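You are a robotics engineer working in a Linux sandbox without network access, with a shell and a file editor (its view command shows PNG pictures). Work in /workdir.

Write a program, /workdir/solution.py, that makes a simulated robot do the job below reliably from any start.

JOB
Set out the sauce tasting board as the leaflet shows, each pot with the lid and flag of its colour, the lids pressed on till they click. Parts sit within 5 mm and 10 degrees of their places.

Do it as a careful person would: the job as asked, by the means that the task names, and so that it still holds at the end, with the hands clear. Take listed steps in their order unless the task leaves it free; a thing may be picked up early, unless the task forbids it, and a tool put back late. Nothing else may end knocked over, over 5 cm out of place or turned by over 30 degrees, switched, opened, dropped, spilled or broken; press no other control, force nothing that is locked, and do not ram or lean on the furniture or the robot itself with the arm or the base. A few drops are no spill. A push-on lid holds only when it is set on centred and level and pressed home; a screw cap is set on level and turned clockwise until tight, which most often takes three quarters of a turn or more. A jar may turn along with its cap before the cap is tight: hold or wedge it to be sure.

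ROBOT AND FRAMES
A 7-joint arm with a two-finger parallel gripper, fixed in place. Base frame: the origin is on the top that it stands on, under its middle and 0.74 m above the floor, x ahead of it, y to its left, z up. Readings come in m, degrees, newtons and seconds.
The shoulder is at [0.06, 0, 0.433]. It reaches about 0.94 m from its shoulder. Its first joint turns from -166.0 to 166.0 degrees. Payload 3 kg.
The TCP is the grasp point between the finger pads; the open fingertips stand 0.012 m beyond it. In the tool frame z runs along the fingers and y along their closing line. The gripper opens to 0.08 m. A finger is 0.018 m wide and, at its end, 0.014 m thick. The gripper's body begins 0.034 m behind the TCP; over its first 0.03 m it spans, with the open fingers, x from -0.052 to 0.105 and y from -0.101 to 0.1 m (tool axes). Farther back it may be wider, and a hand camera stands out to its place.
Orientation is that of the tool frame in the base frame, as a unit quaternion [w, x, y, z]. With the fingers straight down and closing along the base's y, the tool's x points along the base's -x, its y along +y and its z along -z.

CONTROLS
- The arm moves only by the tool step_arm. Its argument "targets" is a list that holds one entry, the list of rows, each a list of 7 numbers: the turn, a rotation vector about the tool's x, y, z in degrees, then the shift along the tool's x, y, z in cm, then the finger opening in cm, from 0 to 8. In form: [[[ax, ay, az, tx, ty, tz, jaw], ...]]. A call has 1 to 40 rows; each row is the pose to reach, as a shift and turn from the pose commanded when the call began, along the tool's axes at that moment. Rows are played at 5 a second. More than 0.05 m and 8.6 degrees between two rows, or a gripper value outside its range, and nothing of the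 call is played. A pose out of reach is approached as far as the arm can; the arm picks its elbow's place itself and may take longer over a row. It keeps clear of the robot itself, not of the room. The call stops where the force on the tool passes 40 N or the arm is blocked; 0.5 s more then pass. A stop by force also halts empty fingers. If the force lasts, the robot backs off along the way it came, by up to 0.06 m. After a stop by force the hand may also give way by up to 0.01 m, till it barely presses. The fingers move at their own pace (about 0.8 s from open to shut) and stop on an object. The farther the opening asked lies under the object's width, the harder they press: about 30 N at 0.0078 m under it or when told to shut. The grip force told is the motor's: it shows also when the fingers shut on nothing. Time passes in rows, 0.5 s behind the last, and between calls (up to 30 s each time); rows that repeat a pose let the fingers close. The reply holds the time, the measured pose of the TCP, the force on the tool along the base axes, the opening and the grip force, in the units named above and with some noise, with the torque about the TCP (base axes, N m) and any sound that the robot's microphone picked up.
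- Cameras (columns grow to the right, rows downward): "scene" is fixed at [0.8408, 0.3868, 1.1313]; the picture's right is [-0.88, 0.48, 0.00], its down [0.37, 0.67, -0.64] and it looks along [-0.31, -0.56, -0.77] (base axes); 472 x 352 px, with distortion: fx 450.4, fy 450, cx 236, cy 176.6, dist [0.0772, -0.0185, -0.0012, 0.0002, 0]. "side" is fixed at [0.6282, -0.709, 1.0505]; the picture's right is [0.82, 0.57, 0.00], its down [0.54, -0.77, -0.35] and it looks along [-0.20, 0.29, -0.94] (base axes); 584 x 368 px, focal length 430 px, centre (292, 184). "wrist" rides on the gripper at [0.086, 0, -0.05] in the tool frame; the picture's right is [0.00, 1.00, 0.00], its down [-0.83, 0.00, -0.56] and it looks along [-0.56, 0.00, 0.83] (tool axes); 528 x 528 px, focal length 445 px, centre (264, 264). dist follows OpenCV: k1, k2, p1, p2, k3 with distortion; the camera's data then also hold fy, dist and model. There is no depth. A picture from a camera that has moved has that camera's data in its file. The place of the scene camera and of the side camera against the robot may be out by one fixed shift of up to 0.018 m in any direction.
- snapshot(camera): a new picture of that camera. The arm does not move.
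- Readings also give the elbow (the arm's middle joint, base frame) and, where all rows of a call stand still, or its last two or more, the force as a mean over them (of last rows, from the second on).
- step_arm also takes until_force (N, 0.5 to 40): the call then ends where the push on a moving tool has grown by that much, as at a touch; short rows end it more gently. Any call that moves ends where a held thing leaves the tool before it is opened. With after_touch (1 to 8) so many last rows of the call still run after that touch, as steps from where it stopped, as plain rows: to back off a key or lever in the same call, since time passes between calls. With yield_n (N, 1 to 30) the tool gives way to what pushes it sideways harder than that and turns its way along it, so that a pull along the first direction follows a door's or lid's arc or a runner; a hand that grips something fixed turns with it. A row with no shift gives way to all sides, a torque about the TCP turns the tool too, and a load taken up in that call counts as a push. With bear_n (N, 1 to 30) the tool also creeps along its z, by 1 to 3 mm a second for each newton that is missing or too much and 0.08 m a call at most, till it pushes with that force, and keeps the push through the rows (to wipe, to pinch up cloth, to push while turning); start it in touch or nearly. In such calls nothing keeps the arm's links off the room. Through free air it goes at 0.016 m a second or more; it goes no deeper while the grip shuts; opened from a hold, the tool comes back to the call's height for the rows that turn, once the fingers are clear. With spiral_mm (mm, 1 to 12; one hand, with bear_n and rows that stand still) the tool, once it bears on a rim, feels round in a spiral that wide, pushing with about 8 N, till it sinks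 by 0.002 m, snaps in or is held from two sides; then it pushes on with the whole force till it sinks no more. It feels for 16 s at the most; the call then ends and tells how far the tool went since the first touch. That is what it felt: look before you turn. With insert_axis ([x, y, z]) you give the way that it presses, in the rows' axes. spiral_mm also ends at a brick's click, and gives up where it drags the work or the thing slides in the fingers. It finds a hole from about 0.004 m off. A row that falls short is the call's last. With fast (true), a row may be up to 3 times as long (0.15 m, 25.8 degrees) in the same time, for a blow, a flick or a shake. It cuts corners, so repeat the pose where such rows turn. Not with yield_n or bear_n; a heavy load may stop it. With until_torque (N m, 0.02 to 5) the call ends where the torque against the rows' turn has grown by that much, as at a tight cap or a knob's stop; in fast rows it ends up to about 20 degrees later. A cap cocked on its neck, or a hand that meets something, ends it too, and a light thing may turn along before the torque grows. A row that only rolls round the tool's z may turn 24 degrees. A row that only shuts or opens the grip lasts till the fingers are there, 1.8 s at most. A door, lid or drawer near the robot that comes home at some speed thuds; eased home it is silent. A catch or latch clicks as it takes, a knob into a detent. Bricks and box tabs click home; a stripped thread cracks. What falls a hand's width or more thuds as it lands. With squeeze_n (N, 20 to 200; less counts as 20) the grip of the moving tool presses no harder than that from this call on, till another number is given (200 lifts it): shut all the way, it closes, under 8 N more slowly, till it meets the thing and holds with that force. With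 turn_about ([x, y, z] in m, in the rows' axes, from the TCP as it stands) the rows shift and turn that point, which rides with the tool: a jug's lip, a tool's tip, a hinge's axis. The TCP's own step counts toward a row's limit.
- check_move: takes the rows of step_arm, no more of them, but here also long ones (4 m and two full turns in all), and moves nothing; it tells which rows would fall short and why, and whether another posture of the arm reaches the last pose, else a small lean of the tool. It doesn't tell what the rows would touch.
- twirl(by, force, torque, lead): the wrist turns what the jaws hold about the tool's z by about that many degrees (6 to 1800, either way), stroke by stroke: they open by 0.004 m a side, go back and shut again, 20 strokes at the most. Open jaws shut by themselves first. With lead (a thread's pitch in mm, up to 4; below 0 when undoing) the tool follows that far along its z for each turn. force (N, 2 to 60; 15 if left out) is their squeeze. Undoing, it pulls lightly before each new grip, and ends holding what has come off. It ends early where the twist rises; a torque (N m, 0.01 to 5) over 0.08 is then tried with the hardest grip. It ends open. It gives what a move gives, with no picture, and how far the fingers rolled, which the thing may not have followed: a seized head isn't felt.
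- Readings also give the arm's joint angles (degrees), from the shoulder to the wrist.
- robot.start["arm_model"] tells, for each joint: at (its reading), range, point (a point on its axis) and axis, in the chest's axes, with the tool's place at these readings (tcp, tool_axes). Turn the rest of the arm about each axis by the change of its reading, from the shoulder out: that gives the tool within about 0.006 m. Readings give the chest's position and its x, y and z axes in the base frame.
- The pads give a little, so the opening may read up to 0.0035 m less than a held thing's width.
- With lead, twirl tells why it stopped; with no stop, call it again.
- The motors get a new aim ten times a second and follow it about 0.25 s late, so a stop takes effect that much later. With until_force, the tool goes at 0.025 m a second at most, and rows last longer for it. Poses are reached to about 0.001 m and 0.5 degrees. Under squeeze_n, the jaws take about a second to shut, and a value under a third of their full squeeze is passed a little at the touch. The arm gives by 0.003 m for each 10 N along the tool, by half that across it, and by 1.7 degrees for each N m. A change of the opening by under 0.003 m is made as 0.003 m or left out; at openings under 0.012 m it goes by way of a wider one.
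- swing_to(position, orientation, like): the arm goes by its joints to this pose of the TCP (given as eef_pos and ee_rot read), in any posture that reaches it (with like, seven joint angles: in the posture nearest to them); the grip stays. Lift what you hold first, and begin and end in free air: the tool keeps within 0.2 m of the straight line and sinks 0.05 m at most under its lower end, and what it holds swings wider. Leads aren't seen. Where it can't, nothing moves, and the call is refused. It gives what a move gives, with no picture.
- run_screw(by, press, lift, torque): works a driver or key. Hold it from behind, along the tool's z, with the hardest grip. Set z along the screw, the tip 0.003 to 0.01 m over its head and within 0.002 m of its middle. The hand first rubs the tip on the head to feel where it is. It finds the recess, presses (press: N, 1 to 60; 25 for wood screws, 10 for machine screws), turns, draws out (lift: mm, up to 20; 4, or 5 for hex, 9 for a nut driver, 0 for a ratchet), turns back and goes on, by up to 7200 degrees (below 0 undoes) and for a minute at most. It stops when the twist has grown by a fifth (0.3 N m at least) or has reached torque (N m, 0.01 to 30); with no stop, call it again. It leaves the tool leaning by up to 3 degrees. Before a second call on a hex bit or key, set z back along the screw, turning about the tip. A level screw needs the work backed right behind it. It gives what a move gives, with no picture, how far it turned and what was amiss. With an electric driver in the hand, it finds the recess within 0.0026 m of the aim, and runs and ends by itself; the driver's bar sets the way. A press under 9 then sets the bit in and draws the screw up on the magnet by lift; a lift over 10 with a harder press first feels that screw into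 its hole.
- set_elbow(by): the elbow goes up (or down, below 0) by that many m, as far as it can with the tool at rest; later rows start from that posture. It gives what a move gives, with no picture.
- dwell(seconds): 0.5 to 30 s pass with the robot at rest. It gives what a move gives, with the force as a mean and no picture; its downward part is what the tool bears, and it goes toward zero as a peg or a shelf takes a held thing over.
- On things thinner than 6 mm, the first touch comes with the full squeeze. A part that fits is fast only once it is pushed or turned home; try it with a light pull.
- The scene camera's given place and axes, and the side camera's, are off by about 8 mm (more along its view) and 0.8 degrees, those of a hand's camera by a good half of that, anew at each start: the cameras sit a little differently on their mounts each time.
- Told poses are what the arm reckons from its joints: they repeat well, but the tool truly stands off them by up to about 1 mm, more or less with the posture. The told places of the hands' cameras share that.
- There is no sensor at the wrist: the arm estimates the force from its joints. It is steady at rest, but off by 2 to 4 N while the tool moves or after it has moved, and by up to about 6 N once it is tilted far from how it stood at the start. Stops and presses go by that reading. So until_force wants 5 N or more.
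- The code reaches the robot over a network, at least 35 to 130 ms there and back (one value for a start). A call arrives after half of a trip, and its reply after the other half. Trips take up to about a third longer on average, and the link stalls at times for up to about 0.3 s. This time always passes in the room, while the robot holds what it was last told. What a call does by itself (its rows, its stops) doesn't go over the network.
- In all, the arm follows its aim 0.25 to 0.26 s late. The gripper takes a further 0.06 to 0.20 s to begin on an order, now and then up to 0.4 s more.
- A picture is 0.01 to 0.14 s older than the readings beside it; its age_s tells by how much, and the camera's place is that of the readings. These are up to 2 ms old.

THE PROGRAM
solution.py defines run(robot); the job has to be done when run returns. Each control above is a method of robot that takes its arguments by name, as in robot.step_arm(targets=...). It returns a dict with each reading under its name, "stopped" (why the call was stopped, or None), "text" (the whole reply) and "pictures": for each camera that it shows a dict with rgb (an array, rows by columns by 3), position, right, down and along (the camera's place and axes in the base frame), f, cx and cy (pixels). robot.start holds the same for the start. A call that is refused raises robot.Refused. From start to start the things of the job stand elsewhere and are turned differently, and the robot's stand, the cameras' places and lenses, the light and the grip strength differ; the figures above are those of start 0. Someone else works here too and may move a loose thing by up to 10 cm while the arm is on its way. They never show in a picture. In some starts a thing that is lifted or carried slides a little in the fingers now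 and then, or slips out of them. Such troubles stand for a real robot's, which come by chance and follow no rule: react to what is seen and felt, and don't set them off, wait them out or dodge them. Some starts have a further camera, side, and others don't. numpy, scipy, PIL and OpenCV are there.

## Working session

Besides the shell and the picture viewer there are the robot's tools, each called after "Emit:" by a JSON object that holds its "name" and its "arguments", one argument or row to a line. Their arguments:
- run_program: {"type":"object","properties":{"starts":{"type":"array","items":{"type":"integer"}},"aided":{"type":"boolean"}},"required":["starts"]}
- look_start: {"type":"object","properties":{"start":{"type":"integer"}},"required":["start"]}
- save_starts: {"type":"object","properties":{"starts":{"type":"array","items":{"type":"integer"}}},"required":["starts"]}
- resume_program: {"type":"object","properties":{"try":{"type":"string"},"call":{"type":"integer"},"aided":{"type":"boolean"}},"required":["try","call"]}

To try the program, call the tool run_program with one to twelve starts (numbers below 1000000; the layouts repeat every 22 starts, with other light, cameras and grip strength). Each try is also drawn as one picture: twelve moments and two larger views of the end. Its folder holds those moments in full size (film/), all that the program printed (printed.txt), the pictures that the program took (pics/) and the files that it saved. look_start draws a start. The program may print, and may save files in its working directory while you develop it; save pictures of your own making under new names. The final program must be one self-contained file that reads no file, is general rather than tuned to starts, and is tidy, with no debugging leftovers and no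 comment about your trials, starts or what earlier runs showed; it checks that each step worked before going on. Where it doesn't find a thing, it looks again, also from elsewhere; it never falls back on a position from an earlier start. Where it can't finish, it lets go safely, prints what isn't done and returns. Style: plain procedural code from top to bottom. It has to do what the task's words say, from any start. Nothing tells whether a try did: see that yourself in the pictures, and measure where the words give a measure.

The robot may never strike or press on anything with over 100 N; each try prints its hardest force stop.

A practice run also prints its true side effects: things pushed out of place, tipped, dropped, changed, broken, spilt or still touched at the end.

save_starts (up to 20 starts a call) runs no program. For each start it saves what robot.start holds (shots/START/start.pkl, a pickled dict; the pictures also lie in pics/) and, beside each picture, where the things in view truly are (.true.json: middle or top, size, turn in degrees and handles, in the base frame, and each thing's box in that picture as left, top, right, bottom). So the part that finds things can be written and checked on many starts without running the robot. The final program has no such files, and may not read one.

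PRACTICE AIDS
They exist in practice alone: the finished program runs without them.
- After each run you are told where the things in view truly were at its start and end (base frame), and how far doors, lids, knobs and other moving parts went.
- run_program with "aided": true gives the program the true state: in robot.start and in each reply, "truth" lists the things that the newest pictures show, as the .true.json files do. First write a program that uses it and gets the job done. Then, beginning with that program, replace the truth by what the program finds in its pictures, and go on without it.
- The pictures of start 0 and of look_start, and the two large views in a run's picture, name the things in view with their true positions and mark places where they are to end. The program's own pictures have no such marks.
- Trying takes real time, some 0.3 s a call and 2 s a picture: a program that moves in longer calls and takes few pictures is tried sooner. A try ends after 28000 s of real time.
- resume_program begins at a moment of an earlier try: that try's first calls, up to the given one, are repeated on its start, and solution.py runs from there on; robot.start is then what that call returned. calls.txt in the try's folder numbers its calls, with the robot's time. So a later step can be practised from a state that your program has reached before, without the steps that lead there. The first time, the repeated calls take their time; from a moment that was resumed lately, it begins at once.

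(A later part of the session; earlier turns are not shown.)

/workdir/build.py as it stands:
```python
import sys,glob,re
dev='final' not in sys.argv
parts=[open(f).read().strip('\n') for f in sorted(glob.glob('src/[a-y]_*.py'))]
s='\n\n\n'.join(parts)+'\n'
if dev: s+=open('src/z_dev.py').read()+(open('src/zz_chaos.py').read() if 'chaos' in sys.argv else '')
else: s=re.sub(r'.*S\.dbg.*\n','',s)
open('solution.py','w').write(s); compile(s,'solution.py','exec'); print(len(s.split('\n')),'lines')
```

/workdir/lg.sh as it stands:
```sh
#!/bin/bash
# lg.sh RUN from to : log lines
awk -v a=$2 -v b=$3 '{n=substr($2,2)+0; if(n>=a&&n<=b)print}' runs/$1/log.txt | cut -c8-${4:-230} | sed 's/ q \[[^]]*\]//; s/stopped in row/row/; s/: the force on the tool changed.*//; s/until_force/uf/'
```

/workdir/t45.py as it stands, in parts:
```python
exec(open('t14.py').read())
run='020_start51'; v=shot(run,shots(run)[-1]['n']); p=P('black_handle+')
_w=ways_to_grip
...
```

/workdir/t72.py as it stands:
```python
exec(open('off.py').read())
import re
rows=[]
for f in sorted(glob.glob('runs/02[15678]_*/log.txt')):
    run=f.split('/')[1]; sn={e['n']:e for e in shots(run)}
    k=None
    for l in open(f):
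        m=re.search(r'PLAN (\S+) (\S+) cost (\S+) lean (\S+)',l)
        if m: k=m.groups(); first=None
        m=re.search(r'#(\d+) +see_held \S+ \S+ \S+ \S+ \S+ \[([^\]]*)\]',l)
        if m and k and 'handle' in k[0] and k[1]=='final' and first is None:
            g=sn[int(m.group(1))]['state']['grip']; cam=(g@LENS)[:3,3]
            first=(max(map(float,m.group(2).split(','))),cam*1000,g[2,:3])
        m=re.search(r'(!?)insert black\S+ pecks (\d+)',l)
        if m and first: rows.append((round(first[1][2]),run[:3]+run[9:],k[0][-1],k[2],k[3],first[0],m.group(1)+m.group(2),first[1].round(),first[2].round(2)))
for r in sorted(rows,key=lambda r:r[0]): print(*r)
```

Emit:
{"name": "run_program", "arguments": {
  "starts": [400,401,402,403,404,405,406,407,408,409,410,411],
  "aided": true
}}

```text
start 400: the program ran to its end; ended at 955 s after 498 calls; force stops 0; side effects: none; picture: runs/031_start400/film.png
truly, at the start (base frame, m): maple sauce pot middle [0.513, -0.707, 0.031], turned 42.0 degrees; yellow flag middle [0.49, -0.326, 0.05], turned 90.0 degrees; ginger sauce pot middle [0.364, -0.737, 0.031], turned -113.0 degrees; orange flag middle [0.49, -0.462, 0.05], turned 90.0 degrees; chilli sauce pot middle [0.556, -0.466, 0.026], turned -70.0 degrees; red flag middle [0.49, -0.258, 0.05], turned 90.0 degrees; herb sauce pot middle [0.558, -0.298, 0.026], turned 22.0 degrees; green flag middle [0.49, -0.394, 0.05], turned 90.0 degrees; celery cup middle [0.376, -0.585, 0.055], turned 137.0 degrees; carrot cup middle [0.17, -0.722, 0.022], turned 84.0 degrees; board handle middle [0.288, -0.12, 0.046], turned 90.0 degrees; board handle middle [0.288, -0.04, 0.046], turned 90.0 degrees; yellow pot lid middle [0.405, -0.123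, 0.016], turned 90.0 degrees; orange pot lid middle [0.543, -0.122, 0.015], turned 106.0 degrees; red pot lid middle [0.39, -0.034, 0.016], turned 21.0 degrees; green pot lid middle [0.55, 0.001, 0.012], turned -20.0 degrees
truly, at the end (base frame, m): maple sauce pot middle [0.367, -0.468, 0.043], turned 134.0 degrees; yellow flag middle [0.319, -0.468, 0.062], turned -90.0 degrees; ginger sauce pot middle [0.367, -0.397, 0.043], turned -128.0 degrees; orange flag middle [0.318, -0.396, 0.062], turned -90.0 degrees; chilli sauce pot middle [0.368, -0.324, 0.043], turned 101.0 degrees; red flag middle [0.319, -0.324, 0.062], turned -90.0 degrees; herb sauce pot middle [0.368, -0.252, 0.043], turned -169.0 degrees; green flag middle [0.317, -0.253, 0.062], turned 90.0 degrees; celery cup middle [0.277, -0.432, 0.067], turned 160.0 degrees; carrot cup middle [0.277, -0.289, 0.067], turned 113.0 degrees; board handle middle [0.324, -0.204, 0.058], turned 90.0 degrees; board handle middle [0.324, -0.516, 0.058], turned 90.0 degrees; yellow pot lid middle [0.367, -0.468, 0.062], turned -148.0 degrees; orange pot lid middle [0.367, -0.397, 0.062], turned 61.0 degrees; red pot lid middle [0.368, -0.324, 0.062], turned -81.0 degrees; green pot lid middle [0.368, -0.252, 0.062], turned 69.0 degrees
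The yellow pot slipped out of the fingers.
The orange flag slipped out of the fingers.
The orange cup slipped out of the fingers.
The black handle slipped out of the fingers.
The board is set out.

start 401: the program ran to its end; ended at 1639 s after 764 calls; force stops 0; side effects: none; picture: runs/031_start401/film.png
truly, at the start (base frame, m): maple sauce pot middle [0.486, -0.728, 0.031], turned 82.0 degrees; yellow flag middle [0.44, -0.326, 0.05], turned 90.0 degrees; ginger sauce pot middle [0.485, -0.568, 0.031], turned 146.0 degrees; orange flag middle [0.44, -0.462, 0.05], turned 90.0 degrees; chilli sauce pot middle [0.489, -0.273, 0.031], turned 175.0 degrees; red flag middle [0.44, -0.258, 0.05], turned 90.0 degrees; herb sauce pot middle [0.395, -0.499, 0.031], turned -1.0 degrees; green flag middle [0.44, -0.394, 0.05], turned 90.0 degrees; celery cup middle [0.334, -0.591, 0.055], turned -45.0 degrees; carrot cup middle [0.26, -0.708, 0.055], turned -35.0 degrees; board handle middle [0.238, -0.12, 0.046], turned 90.0 degrees; board handle middle [0.238, -0.04, 0.046], turned 90.0 degrees; yellow pot lid middle [0.355, -0.123, 0.016], turned 90.0 degrees; orange pot lid middle [0.457, -0.182, 0.016], turned -119.0 degrees; red pot lid middle [0.31, 0.031, 0.013], turned 30.0 degrees; green pot lid middle [0.493, 0.007, 0.012], turned -74.0 degrees
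truly, at the end (base frame, m): maple sauce pot middle [0.318, -0.467, 0.043], turned -149.0 degrees; yellow flag middle [0.269, -0.468, 0.062], turned -90.0 degrees; ginger sauce pot middle [0.317, -0.396, 0.043], turned 147.0 degrees; orange flag middle [0.267, -0.396, 0.062], turned -90.0 degrees; chilli sauce pot middle [0.317, -0.324, 0.043], turned 143.0 degrees; red flag middle [0.267, -0.324, 0.062], turned 90.0 degrees; herb sauce pot middle [0.318, -0.252, 0.043], turned -93.0 degrees; green flag middle [0.269, -0.252, 0.062], turned 90.0 degrees; celery cup middle [0.227, -0.432, 0.067], turned -44.0 degrees; carrot cup middle [0.226, -0.288, 0.067], turned -37.0 degrees; board handle middle [0.275, -0.516, 0.058], turned -90.0 degrees; board handle middle [0.275, -0.206, 0.058], turned 90.0 degrees; yellow pot lid middle [0.318, -0.467, 0.062], turned 50.0 degrees; orange pot lid middle [0.415, -0.169, 0.016], turned 114.0 degrees; red pot lid middle [0.317, -0.324, 0.062], turned -124.0 degrees; green pot lid middle [0.318, -0.252, 0.062], turned 14.0 degrees
The orange lid slipped out of the fingers.
The red flag slipped out of the fingers.
The orange lid slipped out of the fingers.
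The orange lid slipped out of the fingers.
The orange lid slipped out of the fingers.
The orange flag slipped out of the fingers.
The orange cup slipped out of the fingers.
The black handle slipped out of the fingers.
The black handle slipped out of the fingers.
Not done: orange lid

start 402: the program ran to its end; ended at 1377 s after 605 calls; force stops 0; side effects: fl handle1 on the floor; picture: runs/031_start402/film.png
truly, at the start (base frame, m): maple sauce pot middle [0.508, -0.691, 0.026], turned -39.0 degrees; yellow flag middle [0.44, -0.326, 0.05], turned 90.0 degrees; ginger sauce pot middle [0.152, -0.672, 0.026], turned -3.0 degrees; orange flag middle [0.44, -0.462, 0.05], turned 90.0 degrees; chilli sauce pot middle [0.504, -0.509, 0.027], turned 64.0 degrees; red flag middle [0.44, -0.258, 0.05], turned 90.0 degrees; herb sauce pot middle [0.405, -0.586, 0.031], turned -100.0 degrees; green flag middle [0.44, -0.394, 0.05], turned 90.0 degrees; celery cup middle [0.197, -0.582, 0.055], turned -175.0 degrees; carrot cup middle [0.284, -0.735, 0.055], turned -69.0 degrees; board handle middle [0.238, -0.12, 0.046], turned 90.0 degrees; board handle middle [0.238, -0.04, 0.046], turned 90.0 degrees; yellow pot lid middle [0.349, -0.131, 0.016], turned 176.0 degrees; orange pot lid middle [0.504, -0.357, 0.013], turned -54.0 degrees; red pot lid middle [0.359, -0.046, 0.016], turned 178.0 degrees; green pot lid middle [0.477, -0.029, 0.016], turned -128.0 degrees
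truly, at the end (base frame, m): maple sauce pot middle [0.316, -0.468, 0.043], turned 84.0 degrees; yellow flag middle [0.271, -0.468, 0.062], turned -90.0 degrees; ginger sauce pot middle [0.317, -0.396, 0.043], turned -34.0 degrees; orange flag middle [0.267, -0.396, 0.062], turned 90.0 degrees; chilli sauce pot middle [0.317, -0.323, 0.043], turned 17.0 degrees; red flag middle [0.271, -0.324, 0.062], turned 90.0 degrees; herb sauce pot middle [0.317, -0.253, 0.043], turned -153.0 degrees; green flag middle [0.27, -0.252, 0.062], turned 90.0 degrees; celery cup middle [0.227, -0.432, 0.067], turned -123.0 degrees; carrot cup middle [0.226, -0.288, 0.067], turned -157.0 degrees; board handle middle [0.275, -0.204, 0.058], turned 90.0 degrees; board handle middle [0.515, 0.372, -0.734], turned 174.0 degrees; yellow pot lid middle [0.316, -0.468, 0.062], turned 130.0 degrees; orange pot lid middle [0.317, -0.396, 0.062], turned 108.0 degrees; red pot lid middle [0.317, -0.323, 0.062], turned 19.0 degrees; green pot lid middle [0.317, -0.253, 0.062], turned 173.0 degrees
The green pot slipped out of the fingers.
The red lid slipped out of the fingers.
The green flag slipped out of the fingers.
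The black handle slipped out of the fingers.
The black handle slipped out of the fingers.
Not done: black handle

start 403: the program ran to its end; ended at 1313 s after 611 calls; force stops 0; side effects: none; picture: runs/031_start403/film.png
truly, at the start (base frame, m): maple sauce pot middle [0.388, -0.718, 0.031], turned -170.0 degrees; yellow flag middle [0.44, -0.326, 0.05], turned 90.0 degrees; ginger sauce pot middle [0.506, -0.446, 0.026], turned -156.0 degrees; orange flag middle [0.44, -0.462, 0.05], turned 90.0 degrees; chilli sauce pot middle [0.245, -0.609, 0.031], turned -121.0 degrees; red flag middle [0.44, -0.258, 0.05], turned 90.0 degrees; herb sauce pot middle [0.452, -0.541, 0.031], turned -8.0 degrees; green flag middle [0.44, -0.394, 0.05], turned 90.0 degrees; celery cup middle [0.263, -0.797, 0.021], turned -179.0 degrees; carrot cup middle [0.24, -0.685, 0.055], turned 90.0 degrees; board handle middle [0.238, -0.12, 0.046], turned 90.0 degrees; board handle middle [0.238, -0.04, 0.046], turned 90.0 degrees; yellow pot lid middle [0.341, -0.109, 0.016], turned -5.0 degrees; orange pot lid middle [0.472, -0.14, 0.016], turned -160.0 degrees; red pot lid middle [0.388, 0.023, 0.015], turned 9.0 degrees; green pot lid middle [0.474, -0.008, 0.016], turned -61.0 degrees
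truly, at the end (base frame, m): maple sauce pot middle [0.316, -0.468, 0.043], turned -173.0 degrees; yellow flag middle [0.269, -0.468, 0.062], turned 90.0 degrees; ginger sauce pot middle [0.318, -0.397, 0.043], turned 13.0 degrees; orange flag middle [0.271, -0.396, 0.062], turned 90.0 degrees; chilli sauce pot middle [0.317, -0.324, 0.043], turned 76.0 degrees; red flag middle [0.269, -0.324, 0.062], turned 90.0 degrees; herb sauce pot middle [0.317, -0.252, 0.043], turned -8.0 degrees; green flag middle [0.269, -0.252, 0.062], turned 90.0 degrees; celery cup middle [0.227, -0.432, 0.067], turned 77.0 degrees; carrot cup middle [0.227, -0.288, 0.067], turned 102.0 degrees; board handle middle [0.274, -0.516, 0.058], turned -90.0 degrees; board handle middle [0.275, -0.204, 0.058], turned 90.0 degrees; yellow pot lid middle [0.316, -0.468, 0.062], turned 12.0 degrees; orange pot lid middle [0.318, -0.397, 0.062], turned 131.0 degrees; red pot lid middle [0.317, -0.324, 0.062], turned 81.0 degrees; green pot lid middle [0.317, -0.252, 0.062], turned -121.0 degrees
The yellow flag slipped out of the fingers.
The green flag slipped out of the fingers.
The green cup slipped out of the fingers.
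The black handle slipped out of the fingers.
The board is set out.

start 404: the program ran to its end; ended at 890 s after 469 calls; force stops 0; side effects: none; picture: runs/031_start404/film.png
truly, at the start (base frame, m): maple sauce pot middle [0.74, 0.522, 0.031], turned -80.0 degrees; yellow flag middle [0.376, 0.49, 0.05], turned 180.0 degrees; ginger sauce pot middle [0.72, 0.231, 0.031], turned 86.0 degrees; orange flag middle [0.512, 0.49, 0.05], turned 180.0 degrees; chilli sauce pot middle [0.619, 0.501, 0.031], turned -92.0 degrees; red flag middle [0.308, 0.49, 0.05], turned 180.0 degrees; herb sauce pot middle [0.666, 0.435, 0.031], turned 1.0 degrees; green flag middle [0.444, 0.49, 0.05], turned 180.0 degrees; celery cup middle [0.752, 0.43, 0.055], turned -12.0 degrees; carrot cup middle [0.838, 0.337, 0.022], turned 104.0 degrees; board handle middle [0.17, 0.288, 0.046], turned 180.0 degrees; board handle middle [0.09, 0.288, 0.046], turned 180.0 degrees; yellow pot lid middle [0.173, 0.405, 0.016], turned 180.0 degrees; orange pot lid middle [0.198, 0.542, 0.015], turned 136.0 degrees; red pot lid middle [0.074, 0.399, 0.016], turned -46.0 degrees; green pot lid middle [0.054, 0.501, 0.016], turned -150.0 degrees
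truly, at the end (base frame, m): maple sauce pot middle [0.519, 0.368, 0.043], turned 32.0 degrees; yellow flag middle [0.518, 0.32, 0.062], turned 0.0 degrees; ginger sauce pot middle [0.446, 0.367, 0.043], turned 113.0 degrees; orange flag middle [0.446, 0.319, 0.062], turned 0.0 degrees; chilli sauce pot middle [0.374, 0.367, 0.043], turned -25.0 degrees; red flag middle [0.374, 0.319, 0.062], turned -180.0 degrees; herb sauce pot middle [0.302, 0.367, 0.043], turned -79.0 degrees; green flag middle [0.302, 0.317, 0.062], turned 0.0 degrees; celery cup middle [0.481, 0.277, 0.067], turned 0.0 degrees; carrot cup middle [0.338, 0.277, 0.067], turned -23.0 degrees; board handle middle [0.254, 0.326, 0.058], turned 0.0 degrees; board handle middle [0.566, 0.324, 0.058], turned 0.0 degrees; yellow pot lid middle [0.519, 0.368, 0.062], turned -60.0 degrees; orange pot lid middle [0.446, 0.367, 0.062], turned 93.0 degrees; red pot lid middle [0.374, 0.367, 0.062], turned 41.0 degrees; green pot lid middle [0.302, 0.367, 0.062], turned -160.0 degrees
The orange pot slipped out of the fingers.
The red lid slipped out of the fingers.
The orange cup slipped out of the fingers.
The black handle slipped out of the fingers.
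The board is set out.

start 405: the program ran to its end; ended at 1291 s after 643 calls; force stops 0; side effects: none; picture: runs/031_start405/film.png
truly, at the start (base frame, m): maple sauce pot middle [0.461, -0.707, 0.031], turned 114.0 degrees; yellow flag middle [0.44, -0.326, 0.05], turned 90.0 degrees; ginger sauce pot middle [0.364, -0.728, 0.031], turned 133.0 degrees; orange flag middle [0.44, -0.462, 0.05], turned 90.0 degrees; chilli sauce pot middle [0.469, -0.558, 0.031], turned -133.0 degrees; red flag middle [0.44, -0.258, 0.05], turned 90.0 degrees; herb sauce pot middle [0.503, -0.425, 0.027], turned -147.0 degrees; green flag middle [0.44, -0.394, 0.05], turned 90.0 degrees; celery cup middle [0.124, -0.707, 0.021], turned -106.0 degrees; carrot cup middle [0.268, -0.684, 0.055], turned -99.0 degrees; board handle middle [0.238, -0.12, 0.046], turned 90.0 degrees; board handle middle [0.238, -0.04, 0.046], turned 90.0 degrees; yellow pot lid middle [0.368, -0.108, 0.016], turned 147.0 degrees; orange pot lid middle [0.499, -0.144, 0.014], turned -89.0 degrees; red pot lid middle [0.3, 0.024, 0.015], turned -139.0 degrees; green pot lid middle [0.469, 0.032, 0.012], turned 29.0 degrees
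truly, at the end (base frame, m): maple sauce pot middle [0.317, -0.468, 0.043], turned 121.0 degrees; yellow flag middle [0.267, -0.466, 0.062], turned -90.0 degrees; ginger sauce pot middle [0.316, -0.396, 0.043], turned 81.0 degrees; orange flag middle [0.267, -0.396, 0.062], turned -90.0 degrees; chilli sauce pot middle [0.316, -0.324, 0.043], turned -103.0 degrees; red flag middle [0.271, -0.324, 0.062], turned -90.0 degrees; herb sauce pot middle [0.317, -0.253, 0.043], turned -156.0 degrees; green flag middle [0.269, -0.255, 0.062], turned 90.0 degrees; celery cup middle [0.227, -0.433, 0.067], turned -135.0 degrees; carrot cup middle [0.227, -0.288, 0.067], turned -154.0 degrees; board handle middle [0.275, -0.516, 0.058], turned -90.0 degrees; board handle middle [0.275, -0.204, 0.058], turned 90.0 degrees; yellow pot lid middle [0.317, -0.468, 0.062], turned -109.0 degrees; orange pot lid middle [0.316, -0.396, 0.062], turned -140.0 degrees; red pot lid middle [0.316, -0.324, 0.062], turned 69.0 degrees; green pot lid middle [0.317, -0.253, 0.062], turned 67.0 degrees
The red pot slipped out of the fingers.
The green pot slipped out of the fingers.
The orange flag slipped out of the fingers.
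The red flag slipped out of the fingers.
The orange cup slipped out of the fingers.
The black handle slipped out of the fingers.
The black handle slipped out of the fingers.
The board is set out.

start 406: the program ran to its end; ended at 809 s after 412 calls; force stops 0; side effects: none; picture: runs/031_start406/film.png
truly, at the start (base frame, m): maple sauce pot middle [0.456, -0.666, 0.031], turned -29.0 degrees; yellow flag middle [0.44, -0.326, 0.05], turned 90.0 degrees; ginger sauce pot middle [0.176, -0.759, 0.026], turned -81.0 degrees; orange flag middle [0.44, -0.462, 0.05], turned 90.0 degrees; chilli sauce pot middle [0.424, -0.531, 0.031], turned 140.0 degrees; red flag middle [0.44, -0.258, 0.05], turned 90.0 degrees; herb sauce pot middle [0.305, -0.785, 0.023], turned -7.0 degrees; green flag middle [0.44, -0.394, 0.05], turned 90.0 degrees; celery cup middle [0.175, -0.623, 0.055], turned 176.0 degrees; carrot cup middle [0.173, -0.685, 0.055], turned 92.0 degrees; board handle middle [0.238, -0.12, 0.046], turned 90.0 degrees; board handle middle [0.238, -0.04, 0.046], turned 90.0 degrees; yellow pot lid middle [0.438, -0.075, 0.016], turned -69.0 degrees; orange pot lid middle [0.485, -0.192, 0.016], turned 102.0 degrees; red pot lid middle [0.319, 0.029, 0.013], turned -153.0 degrees; green pot lid middle [0.495, 0.022, 0.011], turned -108.0 degrees
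truly, at the end (base frame, m): maple sauce pot middle [0.317, -0.467, 0.043], turned -9.0 degrees; yellow flag middle [0.269, -0.467, 0.062], turned -90.0 degrees; ginger sauce pot middle [0.318, -0.396, 0.043], turned 87.0 degrees; orange flag middle [0.268, -0.395, 0.062], turned -90.0 degrees; chilli sauce pot middle [0.319, -0.323, 0.043], turned 179.0 degrees; red flag middle [0.27, -0.323, 0.062], turned 90.0 degrees; herb sauce pot middle [0.319, -0.251, 0.043], turned -70.0 degrees; green flag middle [0.269, -0.251, 0.062], turned 90.0 degrees; celery cup middle [0.227, -0.431, 0.067], turned -124.0 degrees; carrot cup middle [0.229, -0.288, 0.067], turned 35.0 degrees; board handle middle [0.277, -0.203, 0.058], turned 90.0 degrees; board handle middle [0.276, -0.516, 0.058], turned -90.0 degrees; yellow pot lid middle [0.317, -0.467, 0.062], turned -129.0 degrees; orange pot lid middle [0.318, -0.396, 0.062], turned 53.0 degrees; red pot lid middle [0.319, -0.323, 0.062], turned 118.0 degrees; green pot lid middle [0.319, -0.251, 0.062], turned -23.0 degrees
The orange flag slipped out of the fingers.
The board is set out.

start 407: the program ran to its end; ended at 2221 s after 917 calls; force stops 0; side effects: none; picture: runs/031_start407/film.png
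truly, at the start (base frame, m): maple sauce pot middle [0.726, -0.15, 0.031], turned 19.0 degrees; yellow flag middle [0.542, 0.081, 0.05], turned 135.0 degrees; ginger sauce pot middle [0.602, -0.428, 0.023], turned 131.0 degrees; orange flag middle [0.638, -0.015, 0.05], turned 135.0 degrees; chilli sauce pot middle [0.633, 0.084, 0.026], turned 139.0 degrees; red flag middle [0.494, 0.129, 0.05], turned 135.0 degrees; herb sauce pot middle [0.704, 0.012, 0.026], turned -41.0 degrees; green flag middle [0.59, 0.033, 0.05], turned 135.0 degrees; celery cup middle [0.622, -0.237, 0.055], turned 24.0 degrees; carrot cup middle [0.722, -0.265, 0.055], turned -43.0 degrees; board handle middle [0.253, 0.084, 0.046], turned 135.0 degrees; board handle middle [0.197, 0.14, 0.046], turned 135.0 degrees; yellow pot lid middle [0.338, 0.164, 0.016], turned 135.0 degrees; orange pot lid middle [0.455, 0.202, 0.016], turned -76.0 degrees; red pot lid middle [0.257, 0.26, 0.016], turned -120.0 degrees; green pot lid middle [0.339, 0.344, 0.013], turned 65.0 degrees
truly, at the end (base frame, m): maple sauce pot middle [0.555, -0.107, 0.043], turned -48.0 degrees; yellow flag middle [0.521, -0.144, 0.062], turned 135.0 degrees; ginger sauce pot middle [0.504, -0.055, 0.043], turned -126.0 degrees; orange flag middle [0.467, -0.089, 0.062], turned 135.0 degrees; chilli sauce pot middle [0.454, -0.004, 0.043], turned -58.0 degrees; red flag middle [0.419, -0.038, 0.062], turned 134.0 degrees; herb sauce pot middle [0.402, 0.046, 0.043], turned 84.0 degrees; green flag middle [0.367, 0.01, 0.062], turned 135.0 degrees; celery cup middle [0.466, -0.145, 0.067], turned 56.0 degrees; carrot cup middle [0.365, -0.043, 0.067], turned 177.0 degrees; board handle middle [0.559, -0.17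, 0.058], turned 135.0 degrees; board handle middle [0.339, 0.05, 0.058], turned 135.0 degrees; yellow pot lid middle [0.555, -0.107, 0.062], turned 121.0 degrees; orange pot lid middle [0.504, -0.055, 0.062], turned 14.0 degrees; red pot lid middle [0.454, -0.004, 0.062], turned 112.0 degrees; green pot lid middle [0.402, 0.046, 0.062], turned 177.0 degrees
The yellow pot slipped out of the fingers.
The orange lid slipped out of the fingers.
The yellow lid slipped out of the fingers.
The yellow flag slipped out of the fingers.
The green cup slipped out of the fingers.
The orange cup slipped out of the fingers.
The black handle slipped out of the fingers.
The black handle slipped out of the fingers.
The black handle slipped out of the fingers.
The board is set out.

start 408: the program ran to its end; ended at 2318 s after 1005 calls; force stops 0; side effects: none; picture: runs/031_start408/film.png
truly, at the start (base frame, m): maple sauce pot middle [0.413, -0.719, 0.031], turned -25.0 degrees; yellow flag middle [0.44, -0.326, 0.05], turned 90.0 degrees; ginger sauce pot middle [0.526, -0.482, 0.022], turned 100.0 degrees; orange flag middle [0.44, -0.462, 0.05], turned 90.0 degrees; chilli sauce pot middle [0.457, -0.562, 0.031], turned -85.0 degrees; red flag middle [0.44, -0.258, 0.05], turned 90.0 degrees; herb sauce pot middle [0.506, -0.733, 0.026], turned -47.0 degrees; green flag middle [0.44, -0.394, 0.05], turned 90.0 degrees; celery cup middle [0.314, -0.655, 0.055], turned -77.0 degrees; carrot cup middle [0.234, -0.579, 0.055], turned 54.0 degrees; board handle middle [0.238, -0.12, 0.046], turned 90.0 degrees; board handle middle [0.238, -0.04, 0.046], turned 90.0 degrees; yellow pot lid middle [0.355, -0.123, 0.016], turned 90.0 degrees;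 orange pot lid middle [0.451, -0.079, 0.016], turned 2.0 degrees; red pot lid middle [0.237, 0.023, 0.017], turned -176.0 degrees; green pot lid middle [0.467, 0.021, 0.014], turned -114.0 degrees
truly, at the end (base frame, m): maple sauce pot middle [0.317, -0.468, 0.043], turned -18.0 degrees; yellow flag middle [0.267, -0.468, 0.062], turned -90.0 degrees; ginger sauce pot middle [0.318, -0.396, 0.043], turned -133.0 degrees; orange flag middle [0.267, -0.396, 0.062], turned -90.0 degrees; chilli sauce pot middle [0.316, -0.324, 0.043], turned -54.0 degrees; red flag middle [0.269, -0.324, 0.062], turned 90.0 degrees; herb sauce pot middle [0.316, -0.252, 0.043], turned -162.0 degrees; green flag middle [0.267, -0.252, 0.062], turned 90.0 degrees; celery cup middle [0.227, -0.432, 0.067], turned -5.0 degrees; carrot cup middle [0.226, -0.288, 0.067], turned 82.0 degrees; board handle middle [0.174, -0.052, 0.022], turned 2.0 degrees; board handle middle [0.274, -0.516, 0.058], turned -90.0 degrees; yellow pot lid middle [0.317, -0.468, 0.062], turned 64.0 degrees; orange pot lid middle [0.318, -0.396, 0.062], turned -56.0 degrees; red pot lid middle [0.316, -0.324, 0.062], turned 85.0 degrees; green pot lid middle [0.316, -0.252, 0.062], turned -167.0 degrees
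The green lid slipped out of the fingers.
The yellow flag slipped out of the fingers.
The orange flag slipped out of the fingers.
The green cup slipped out of the fingers.
The black handle slipped out of the fingers.
The black handle slipped out of the fingers.
Not done: black handle

start 409: the program ran to its end; ended at 1930 s after 811 calls; force stops 1, the hardest at 40 N; side effects: none; picture: runs/031_start409/film.png
truly, at the start (base frame, m): maple sauce pot middle [0.522, -0.634, 0.022], turned -91.0 degrees; yellow flag middle [0.44, -0.326, 0.05], turned 90.0 degrees; ginger sauce pot middle [0.356, -0.739, 0.031], turned 31.0 degrees; orange flag middle [0.44, -0.462, 0.05], turned 90.0 degrees; chilli sauce pot middle [0.506, -0.517, 0.026], turned -124.0 degrees; red flag middle [0.44, -0.258, 0.05], turned 90.0 degrees; herb sauce pot middle [0.404, -0.598, 0.031], turned -28.0 degrees; green flag middle [0.44, -0.394, 0.05], turned 90.0 degrees; celery cup middle [0.304, -0.614, 0.055], turned -79.0 degrees; carrot cup middle [0.202, -0.717, 0.055], turned 52.0 degrees; board handle middle [0.238, -0.12, 0.046], turned 90.0 degrees; board handle middle [0.238, -0.04, 0.046], turned 90.0 degrees; yellow pot lid middle [0.332, -0.136, 0.016], turned 1.0 degrees; orange pot lid middle [0.497, -0.345, 0.014], turned 129.0 degrees; red pot lid middle [0.352, 0.007, 0.016], turned 35.0 degrees; green pot lid middle [0.475, -0.184, 0.016], turned 20.0 degrees
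truly, at the end (base frame, m): maple sauce pot middle [0.317, -0.469, 0.043], turned 58.0 degrees; yellow flag middle [0.267, -0.468, 0.062], turned 89.0 degrees; ginger sauce pot middle [0.317, -0.396, 0.043], turned 22.0 degrees; orange flag middle [0.269, -0.396, 0.062], turned 90.0 degrees; chilli sauce pot middle [0.317, -0.324, 0.043], turned -163.0 degrees; red flag middle [0.271, -0.325, 0.062], turned 90.0 degrees; herb sauce pot middle [0.318, -0.252, 0.043], turned -101.0 degrees; green flag middle [0.269, -0.252, 0.062], turned 90.0 degrees; celery cup middle [0.227, -0.432, 0.067], turned -12.0 degrees; carrot cup middle [0.228, -0.288, 0.067], turned -10.0 degrees; board handle middle [0.276, -0.517, 0.058], turned 90.0 degrees; board handle middle [0.436, -0.078, 0.016], turned 180.0 degrees; yellow pot lid middle [0.317, -0.469, 0.062], turned -98.0 degrees; orange pot lid middle [0.317, -0.396, 0.062], turned -68.0 degrees; red pot lid middle [0.317, -0.324, 0.062], turned -57.0 degrees; green pot lid middle [0.318, -0.252, 0.062], turned -22.0 degrees
The yellow flag slipped out of the fingers.
The yellow flag slipped out of the fingers.
The green cup slipped out of the fingers.
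The green cup slipped out of the fingers.
The black handle slipped out of the fingers.
The black handle slipped out of the fingers.
The black handle slipped out of the fingers.
The black handle slipped out of the fingers.
Not done: black handle

start 410: the program ran to its end; ended at 917 s after 507 calls; force stops 0; side effects: none; picture: runs/031_start410/film.png
truly, at the start (base frame, m): maple sauce pot middle [0.505, -0.728, 0.031], turned -15.0 degrees; yellow flag middle [0.49, -0.326, 0.05], turned 90.0 degrees; ginger sauce pot middle [0.308, -0.599, 0.031], turned 72.0 degrees; orange flag middle [0.49, -0.462, 0.05], turned 90.0 degrees; chilli sauce pot middle [0.513, -0.559, 0.031], turned 117.0 degrees; red flag middle [0.49, -0.258, 0.05], turned 90.0 degrees; herb sauce pot middle [0.236, -0.588, 0.031], turned 177.0 degrees; green flag middle [0.49, -0.394, 0.05], turned 90.0 degrees; celery cup middle [0.332, -0.799, 0.021], turned 23.0 degrees; carrot cup middle [0.233, -0.687, 0.055], turned -85.0 degrees; board handle middle [0.288, -0.12, 0.046], turned 90.0 degrees; board handle middle [0.288, -0.04, 0.046], turned 90.0 degrees; yellow pot lid middle [0.405, -0.123, 0.016], turned 90.0 degrees; orange pot lid middle [0.495, -0.123, 0.016], turned 90.0 degrees; red pot lid middle [0.407, 0.016, 0.016], turned -144.0 degrees; green pot lid middle [0.532, 0.014, 0.012], turned 36.0 degrees
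truly, at the end (base frame, m): maple sauce pot middle [0.367, -0.469, 0.043], turned 125.0 degrees; yellow flag middle [0.319, -0.469, 0.062], turned -90.0 degrees; ginger sauce pot middle [0.367, -0.396, 0.043], turned 36.0 degrees; orange flag middle [0.319, -0.397, 0.062], turned 90.0 degrees; chilli sauce pot middle [0.367, -0.324, 0.043], turned 143.0 degrees; red flag middle [0.32, -0.324, 0.062], turned -88.0 degrees; herb sauce pot middle [0.367, -0.251, 0.043], turned -83.0 degrees; green flag middle [0.317, -0.252, 0.062], turned 90.0 degrees; celery cup middle [0.276, -0.432, 0.067], turned 84.0 degrees; carrot cup middle [0.276, -0.288, 0.067], turned -67.0 degrees; board handle middle [0.325, -0.204, 0.058], turned 90.0 degrees; board handle middle [0.326, -0.516, 0.058], turned 90.0 degrees; yellow pot lid middle [0.367, -0.469, 0.062], turned -150.0 degrees; orange pot lid middle [0.367, -0.396, 0.062], turned 34.0 degrees; red pot lid middle [0.367, -0.324, 0.062], turned 175.0 degrees; green pot lid middle [0.367, -0.251, 0.062], turned -3.0 degrees
The green lid slipped out of the fingers.
The red flag slipped out of the fingers.
The orange cup slipped out of the fingers.
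The black handle slipped out of the fingers.
The black handle slipped out of the fingers.
The board is set out.

start 411: the program ran to its end; ended at 1371 s after 654 calls; force stops 0; side effects: none; picture: runs/031_start411/film.png
truly, at the start (base frame, m): maple sauce pot middle [0.453, -0.725, 0.031], turned 48.0 degrees; yellow flag middle [0.44, -0.326, 0.05], turned 90.0 degrees; ginger sauce pot middle [0.33, -0.69, 0.031], turned 124.0 degrees; orange flag middle [0.44, -0.462, 0.05], turned 90.0 degrees; chilli sauce pot middle [0.468, -0.526, 0.031], turned 94.0 degrees; red flag middle [0.44, -0.258, 0.05], turned 90.0 degrees; herb sauce pot middle [0.387, -0.6, 0.031], turned -138.0 degrees; green flag middle [0.44, -0.394, 0.05], turned 90.0 degrees; celery cup middle [0.254, -0.616, 0.055], turned -92.0 degrees; carrot cup middle [0.23, -0.723, 0.055], turned -173.0 degrees; board handle middle [0.238, -0.12, 0.046], turned 90.0 degrees; board handle middle [0.238, -0.04, 0.046], turned 90.0 degrees; yellow pot lid middle [0.355, -0.123, 0.016], turned 90.0 degrees; orange pot lid middle [0.445, -0.123, 0.016], turned 90.0 degrees; red pot lid middle [0.368, -0.009, 0.016], turned 120.0 degrees; green pot lid middle [0.488, -0.036, 0.016], turned -20.0 degrees
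truly, at the end (base frame, m): maple sauce pot middle [0.317, -0.468, 0.043], turned -133.0 degrees; yellow flag middle [0.267, -0.468, 0.062], turned -90.0 degrees; ginger sauce pot middle [0.317, -0.396, 0.043], turned 122.0 degrees; orange flag middle [0.267, -0.396, 0.062], turned 90.0 degrees; chilli sauce pot middle [0.317, -0.325, 0.043], turned 86.0 degrees; red flag middle [0.269, -0.324, 0.062], turned 90.0 degrees; herb sauce pot middle [0.317, -0.252, 0.043], turned -179.0 degrees; green flag middle [0.269, -0.252, 0.062], turned 90.0 degrees; celery cup middle [0.228, -0.432, 0.067], turned -21.0 degrees; carrot cup middle [0.227, -0.289, 0.067], turned 125.0 degrees; board handle middle [0.276, -0.204, 0.058], turned 90.0 degrees; board handle middle [0.275, -0.516, 0.058], turned -90.0 degrees; yellow pot lid middle [0.317, -0.468, 0.062], turned 52.0 degrees; orange pot lid middle [0.317, -0.396, 0.062], turned -18.0 degrees; red pot lid middle [0.317, -0.325, 0.062], turned -45.0 degrees; green pot lid middle [0.317, -0.252, 0.062], turned -76.0 degrees
The orange lid slipped out of the fingers.
The green cup slipped out of the fingers.
The black handle slipped out of the fingers.
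The black handle slipped out of the fingers.
The board is set out.
```

```bash
cd /workdir; cp -r src src_031; f(){ echo "== $1"; grep -v " \. " runs/031_start$1/log.txt | grep -E "PLAN|!|insert" | grep -E "$2" | grep -v "!lose" | sed -E 's/^ *[0-9.]+ //; s/black_handle/H/; s/ +/ /g; s/== PLAN//; s/LOST was at//; s/cost //; s/lean //' | cut -c1-75 | tr '\n' '|'; echo; }; f 401 orange_lid; for s in 402 408 409 407; do f $s handle; done
```

```text
== 401
#121  orange_lid final 0.2 0,0 |#130 !chaos orange_lid|#132 !insert orange_lid pecks -1 |#210  orange_lid final 2.1 12,12 |#215 !confirm orange_lid -0.43  [388 -259 16] tilt 0 err [-1.1 0.9 0.0] tti|#240  orange_lid final 3.6 12,12 |#245  orange_lid PARKFLIP 10.7 12,12 |#268  orange_lid PARKFLIP 6.2 12,12 |#285 !confirm orange_lid -0.57  [419 -169 16] tilt 0 err [20.5 -2.2 0.0] tt|#295  orange_lid PARKFLIP 6.3 12,12 |#319  orange_lid PARKFLIP 6.3 12,12 |#336 !confirm orange_lid -0.58  [419 -169 16] tilt 0 err [21.5 1.8 0.0] tti|#346  orange_lid PARKFLIP 6.3 12,12 |#369  orange_lid PARKFLIP 6.3 12,12 |
== 402
#403  H+ final 7.1 24,24 |#411 !chaos H+|#425  H- final 7.8 27,27 |#435 !chaos H-|#437 !insert H- pecks -1 |#498  H+ final 7.3 33,33 |#511 insert H+ pecks 1 |
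== 408
#389  H- final 7.6 24,24 |#399 !chaos H-|#401 !insert H- pecks -1 |#495  H+ final 6.6 33,33 |#504 !chaos H+|#506 !insert H+ pecks -1 |#648  H- PARK 23.9 57,57 |#712  H- final 7.7 52,36 |#716 !confirm H- -0.53  [430 -150 17] tilt 88 err [-14.5 -61.5 0.7] ttilt 8|#775  H- final 7.6 54,36 |#828 !insert H- pecks 14 |#895  H- final 1.8 6,6 |#908 insert H- pecks 1 |
== 409
#445  H- final 8.1 24,24 |#455 !chaos H-|#457 !insert H- pecks -1 |#470  H+ final 7.8 33,33 |#479 !chaos H+|#481 !insert H+ pecks -1 |#493  H- final 10.6 51,36 |#551 !insert H- pecks 13 |#568  H- final 13.2 52,36 |#621 !insert H- pecks 14 |#638  H- PARK 17.2 29,29 |#658  H- PARK 18.3 39,39 |#673  H- final 6.3 46,36 |#677 !confirm H- -0.05  [440 -107 19] tilt 82 err [0.2 3.0 2.6] ttilt 87 |#686  H- final 10.3 53,36 |#715 insert H- pecks 6 |#718  H+ PARK 27.4 12,12 FINE|#723 !confirm H+ -0.09  [267 -184 37] tilt 79 err [-0.7 -0.6 -2.6] ttilt 85|#732  H+ PARK 26.4 12,12 FINE|#736 !confirm H+ -0.20  [268 -187 50] tilt 119 err [0.1 -4.0 10.1] ttilt 85|#745  H+ PARK 27.8 0,0 FINE|#759 !confirm H+ -0.19  [440 -80 22] tilt 77 err [-0.5 0.8 6.0] ttilt 87 |#768  H+ final 18.0 54,36 |#778 !insert H+ pecks -1 |
== 407
#519  H+ final 9.4 24,24 |#527 !chaos H+|#542  H+ final 12.3 24,24 |#555 insert H+ pecks 1 |#558  H- final 11.3 42,42 |#565 !chaos H-|#579  H- final 18.7 17,17 FINE|#583 !confirm H- -0.51  [335 42 46] tilt 0 err [-4.2 -8.3 -12.5] ttilt 0 |#593  H- PARK 21.6 12,12 FINE|#597 !confirm H- -0.14  [271 68 23] tilt 102 err [-0.6 0.6 -3.2] ttilt 108 |#638  H- PARK 23.6 24,24 FINE|#652 !confirm H- -0.53  [367 255 22] tilt 89 err [21.9 8.9 6.4] ttilt 87 |#663  H- PARK 16.8 27,27 |#679  H- final 6.3 46,36 |#732 !insert H- pecks 14 |#747  H- PARK 17.0 12,12 FINE|#761 !confirm H- -0.17  [413 200 27] tilt 99 err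 [4.7 3.4 10.8] ttilt 87 |#771  H- final 7.8 54,36 |#825 !insert H- pecks 14 |#842  H- PARK 20.7 28,28 |#857 !confirm H- -0.14  [413 203 19] tilt 83 err [-0.6 0.2 2.7] ttilt 87 |#866  H- final 10.0 52,36 |#881 insert H- pecks 1 |
```

```bash
cd /workdir && python3 build.py final && grep -cE "_log|dbg|chaos" solution.py; sed -i 's/02\[15678\]_/0[23][15678]_/' t72.py; python3 t72.py | awk '$1<50'
```

```text
1641 lines
0
31 031405 + 18.7 2,36 0.48 1 [ 40. 106.  31.] [-0.59  0.   -0.81]
35 02850 - 6.4 46,36 0.56 !14 [-40. 103.  35.] [-0.59  0.   -0.81]
35 031401 + 15.5 47,36 0.44 !14 [ 40. 103.  35.] [-0.59  0.   -0.81]
35 031403 + 15.5 46,36 0.55 !14 [ 40. 104.  35.] [-0.59  0.   -0.81]
35 031407 - 6.3 46,36 0.55 !14 [-40. 104.  35.] [-0.59  0.   -0.81]
35 031407 - 7.8 54,36 0.52 !14 [ 40. 104.  35.] [-0.59  0.   -0.81]
35 031408 - 7.6 54,36 0.52 !14 [-40. 105.  35.] [-0.59  0.   -0.81]
36 021100 - 11.5 51,36 0.52 1 [-40. 107.  36.] [-0.59  0.   -0.81]
36 027220 - 7.8 54,36 0.62 !12 [ 40. 105.  36.] [-0.59  0.   -0.81]
36 02850 - 13.3 54,36 0.57 !14 [ 40. 108.  36.] [-0.59  0.   -0.81]
36 02850 + 15.5 47,36 0.59 1 [ 40. 105.  36.] [-0.59  0.   -0.81]
36 02850 - 10.3 52,36 0.52 2 [-40. 108.  36.] [-0.59  0.   -0.81]
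36 031403 + 19.8 52,36 0.51 1 [ 40. 107.  36.] [-0.59  0.   -0.81]
36 031405 + 15.3 46,36 0.56 !14 [ 40. 104.  36.] [-0.59  0.   -0.81]
36 031407 - 10.0 52,36 0.49 1 [-40. 106.  36.] [-0.59  0.   -0.81]
36 031409 - 13.2 52,36 0.53 !14 [ 40. 107.  36.] [-0.59  0.   -0.81]
36 031409 - 10.3 53,36 0.56 6 [-40. 107.  36.] [-0.59  0.   -0.81]
36 031411 - 7.5 52,36 0.45 !14 [-40. 107.  36.] [-0.59  0.   -0.81]
37 021111 - 7.6 51,36 0.55 1 [-40. 106.  37.] [-0.59  0.   -0.81]
37 027220 - 11.5 60,36 0.52 1 [-40. 107.  37.] [-0.59  0.   -0.81]
37 02850 - 7.9 52,36 0.61 !14 [ 40. 107.  37.] [-0.59  0.   -0.81]
37 031401 + 18.5 47,36 0.53 1 [ 40. 105.  37.] [-0.59  0.   -0.81]
37 031409 - 10.6 51,36 0.54 !13 [ 40. 105.  37.] [-0.59  0.   -0.81]
38 031411 - 8.1 53,36 0.58 !14 [ 40. 108.  38.] [-0.59  0.   -0.81]
```

```bash
cd /workdir && for a in "407 679 700" "408 775 795" "409 568 590"; do set -- $a; ./lg.sh 031_start$1 $2 $3 150 | grep -E "see_held|peck|confirm" | head -7; done
```

```text
#679  confirm black_handle- 0.01 at [332 280 19] tilt 82 err [-2.8 -0.7 3.0] ttilt 87 moved [-3.4 -0.7 -0.1]  
#683  confirm black_handle- -0.01 at [333 282 19] tilt 82 err [-1.5 1.4 3.1] ttilt 87 moved [1.4 2.1 0.2]  
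#690   see_held [-2.9 0.3 2.2][2.7 0.4 3.7] [0.52, 0.49, 0.55, 0.44, 0.44] at [556 -164 101] tilt 0 err [-2.3 2.0 1.0] ttilt 6
#692   see_held [2.5 0.3 0.0][1.2 -5.5 1.9] [0.55, 0.48, 0.53, 0.55, 0.39] at [558 -169 101] tilt 6 err [-2.7 2.6 0.4] ttilt 5
#693   peck 0.9
#695   see_held [0.6 -0.0 -0.5][-0.1 0.4 -0.0] [0.57, 0.39, 0.48, 0.5, 0.47] at [560 -171 102] tilt 0 err [-2.7 2.3 0.1] ttilt 11
#696   peck 0.8
#779  confirm black_handle- 0.02 at [445 -87 17] tilt 87 err [0.1 0.6 1.1] ttilt 87 moved [0.2 -0.6 0.0]  
#786   see_held [-2.4 -0.2 1.2][1.8 0.1 2.2] [0.45, 0.47, 0.52, -0.07, -0.06] at [278 -513 100] tilt 1 err [-0.1 3.2 0.5] ttilt 1
#788   see_held [0.1 0.0 -0.1][-0.0 0.1 -0.1] [0.52, 0.35, 0.37, -0.04, -0.04] at [275 -517 101] tilt 0 err [0.5 3.0 0.8] ttilt 0
#789   peck 1.1
#791   see_held [-0.1 0.1 -0.3][-0.4 0.1 -0.2] [0.49, 0.48, 0.34, 0.28, 0.34] at [274 -517 101] tilt 1 err [-0.3 2.2 0.8] ttilt 0
#792   peck -0.2
#794   see_held [-0.0 -0.0 -0.1][-0.1 0.0 0.0] [0.49, 0.37, 0.42, -0.04, -0.03] at [275 -516 101] tilt 0 err [-0.3 2.3 0.5] ttilt 0
#572  confirm black_handle- 0.05 at [429 -51 16] tilt 87 err [-4.4 3.5 0.1] ttilt 87 moved [0.0 3.0 0.5]  
#579   see_held [1.3 0.2 -0.6][-0.0 0.8 0.0] [0.53, 0.38, 0.42, 0.4, 0.45] at [276 -518 99] tilt 1 err [0.1 -1.8 2.1] ttilt 0
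#581   see_held [-1.6 -0.1 2.4][-1.3 0.4 -1.4] [0.53, 0.63, 0.42, 0.53, 0.51] at [276 -512 99] tilt 0 err [-1.1 2.0 1.2] ttilt 1
#582   peck 0.2
#584   see_held [-0.0 -0.0 -0.1][0.5 -0.0 0.8] [0.63, 0.57, 0.58, 0.22, 0.23] at [276 -516 102] tilt 0 err [-0.7 0.8 0.8] ttilt 1
#585   peck 0.6
#587   see_held [0.1 0.0 0.1][-0.5 0.2 -0.6] [0.66, 0.63, 0.53, 0.59, 0.56] at [275 -515 101] tilt 0 err [-1.0 1.1 0.5] ttilt 1
```

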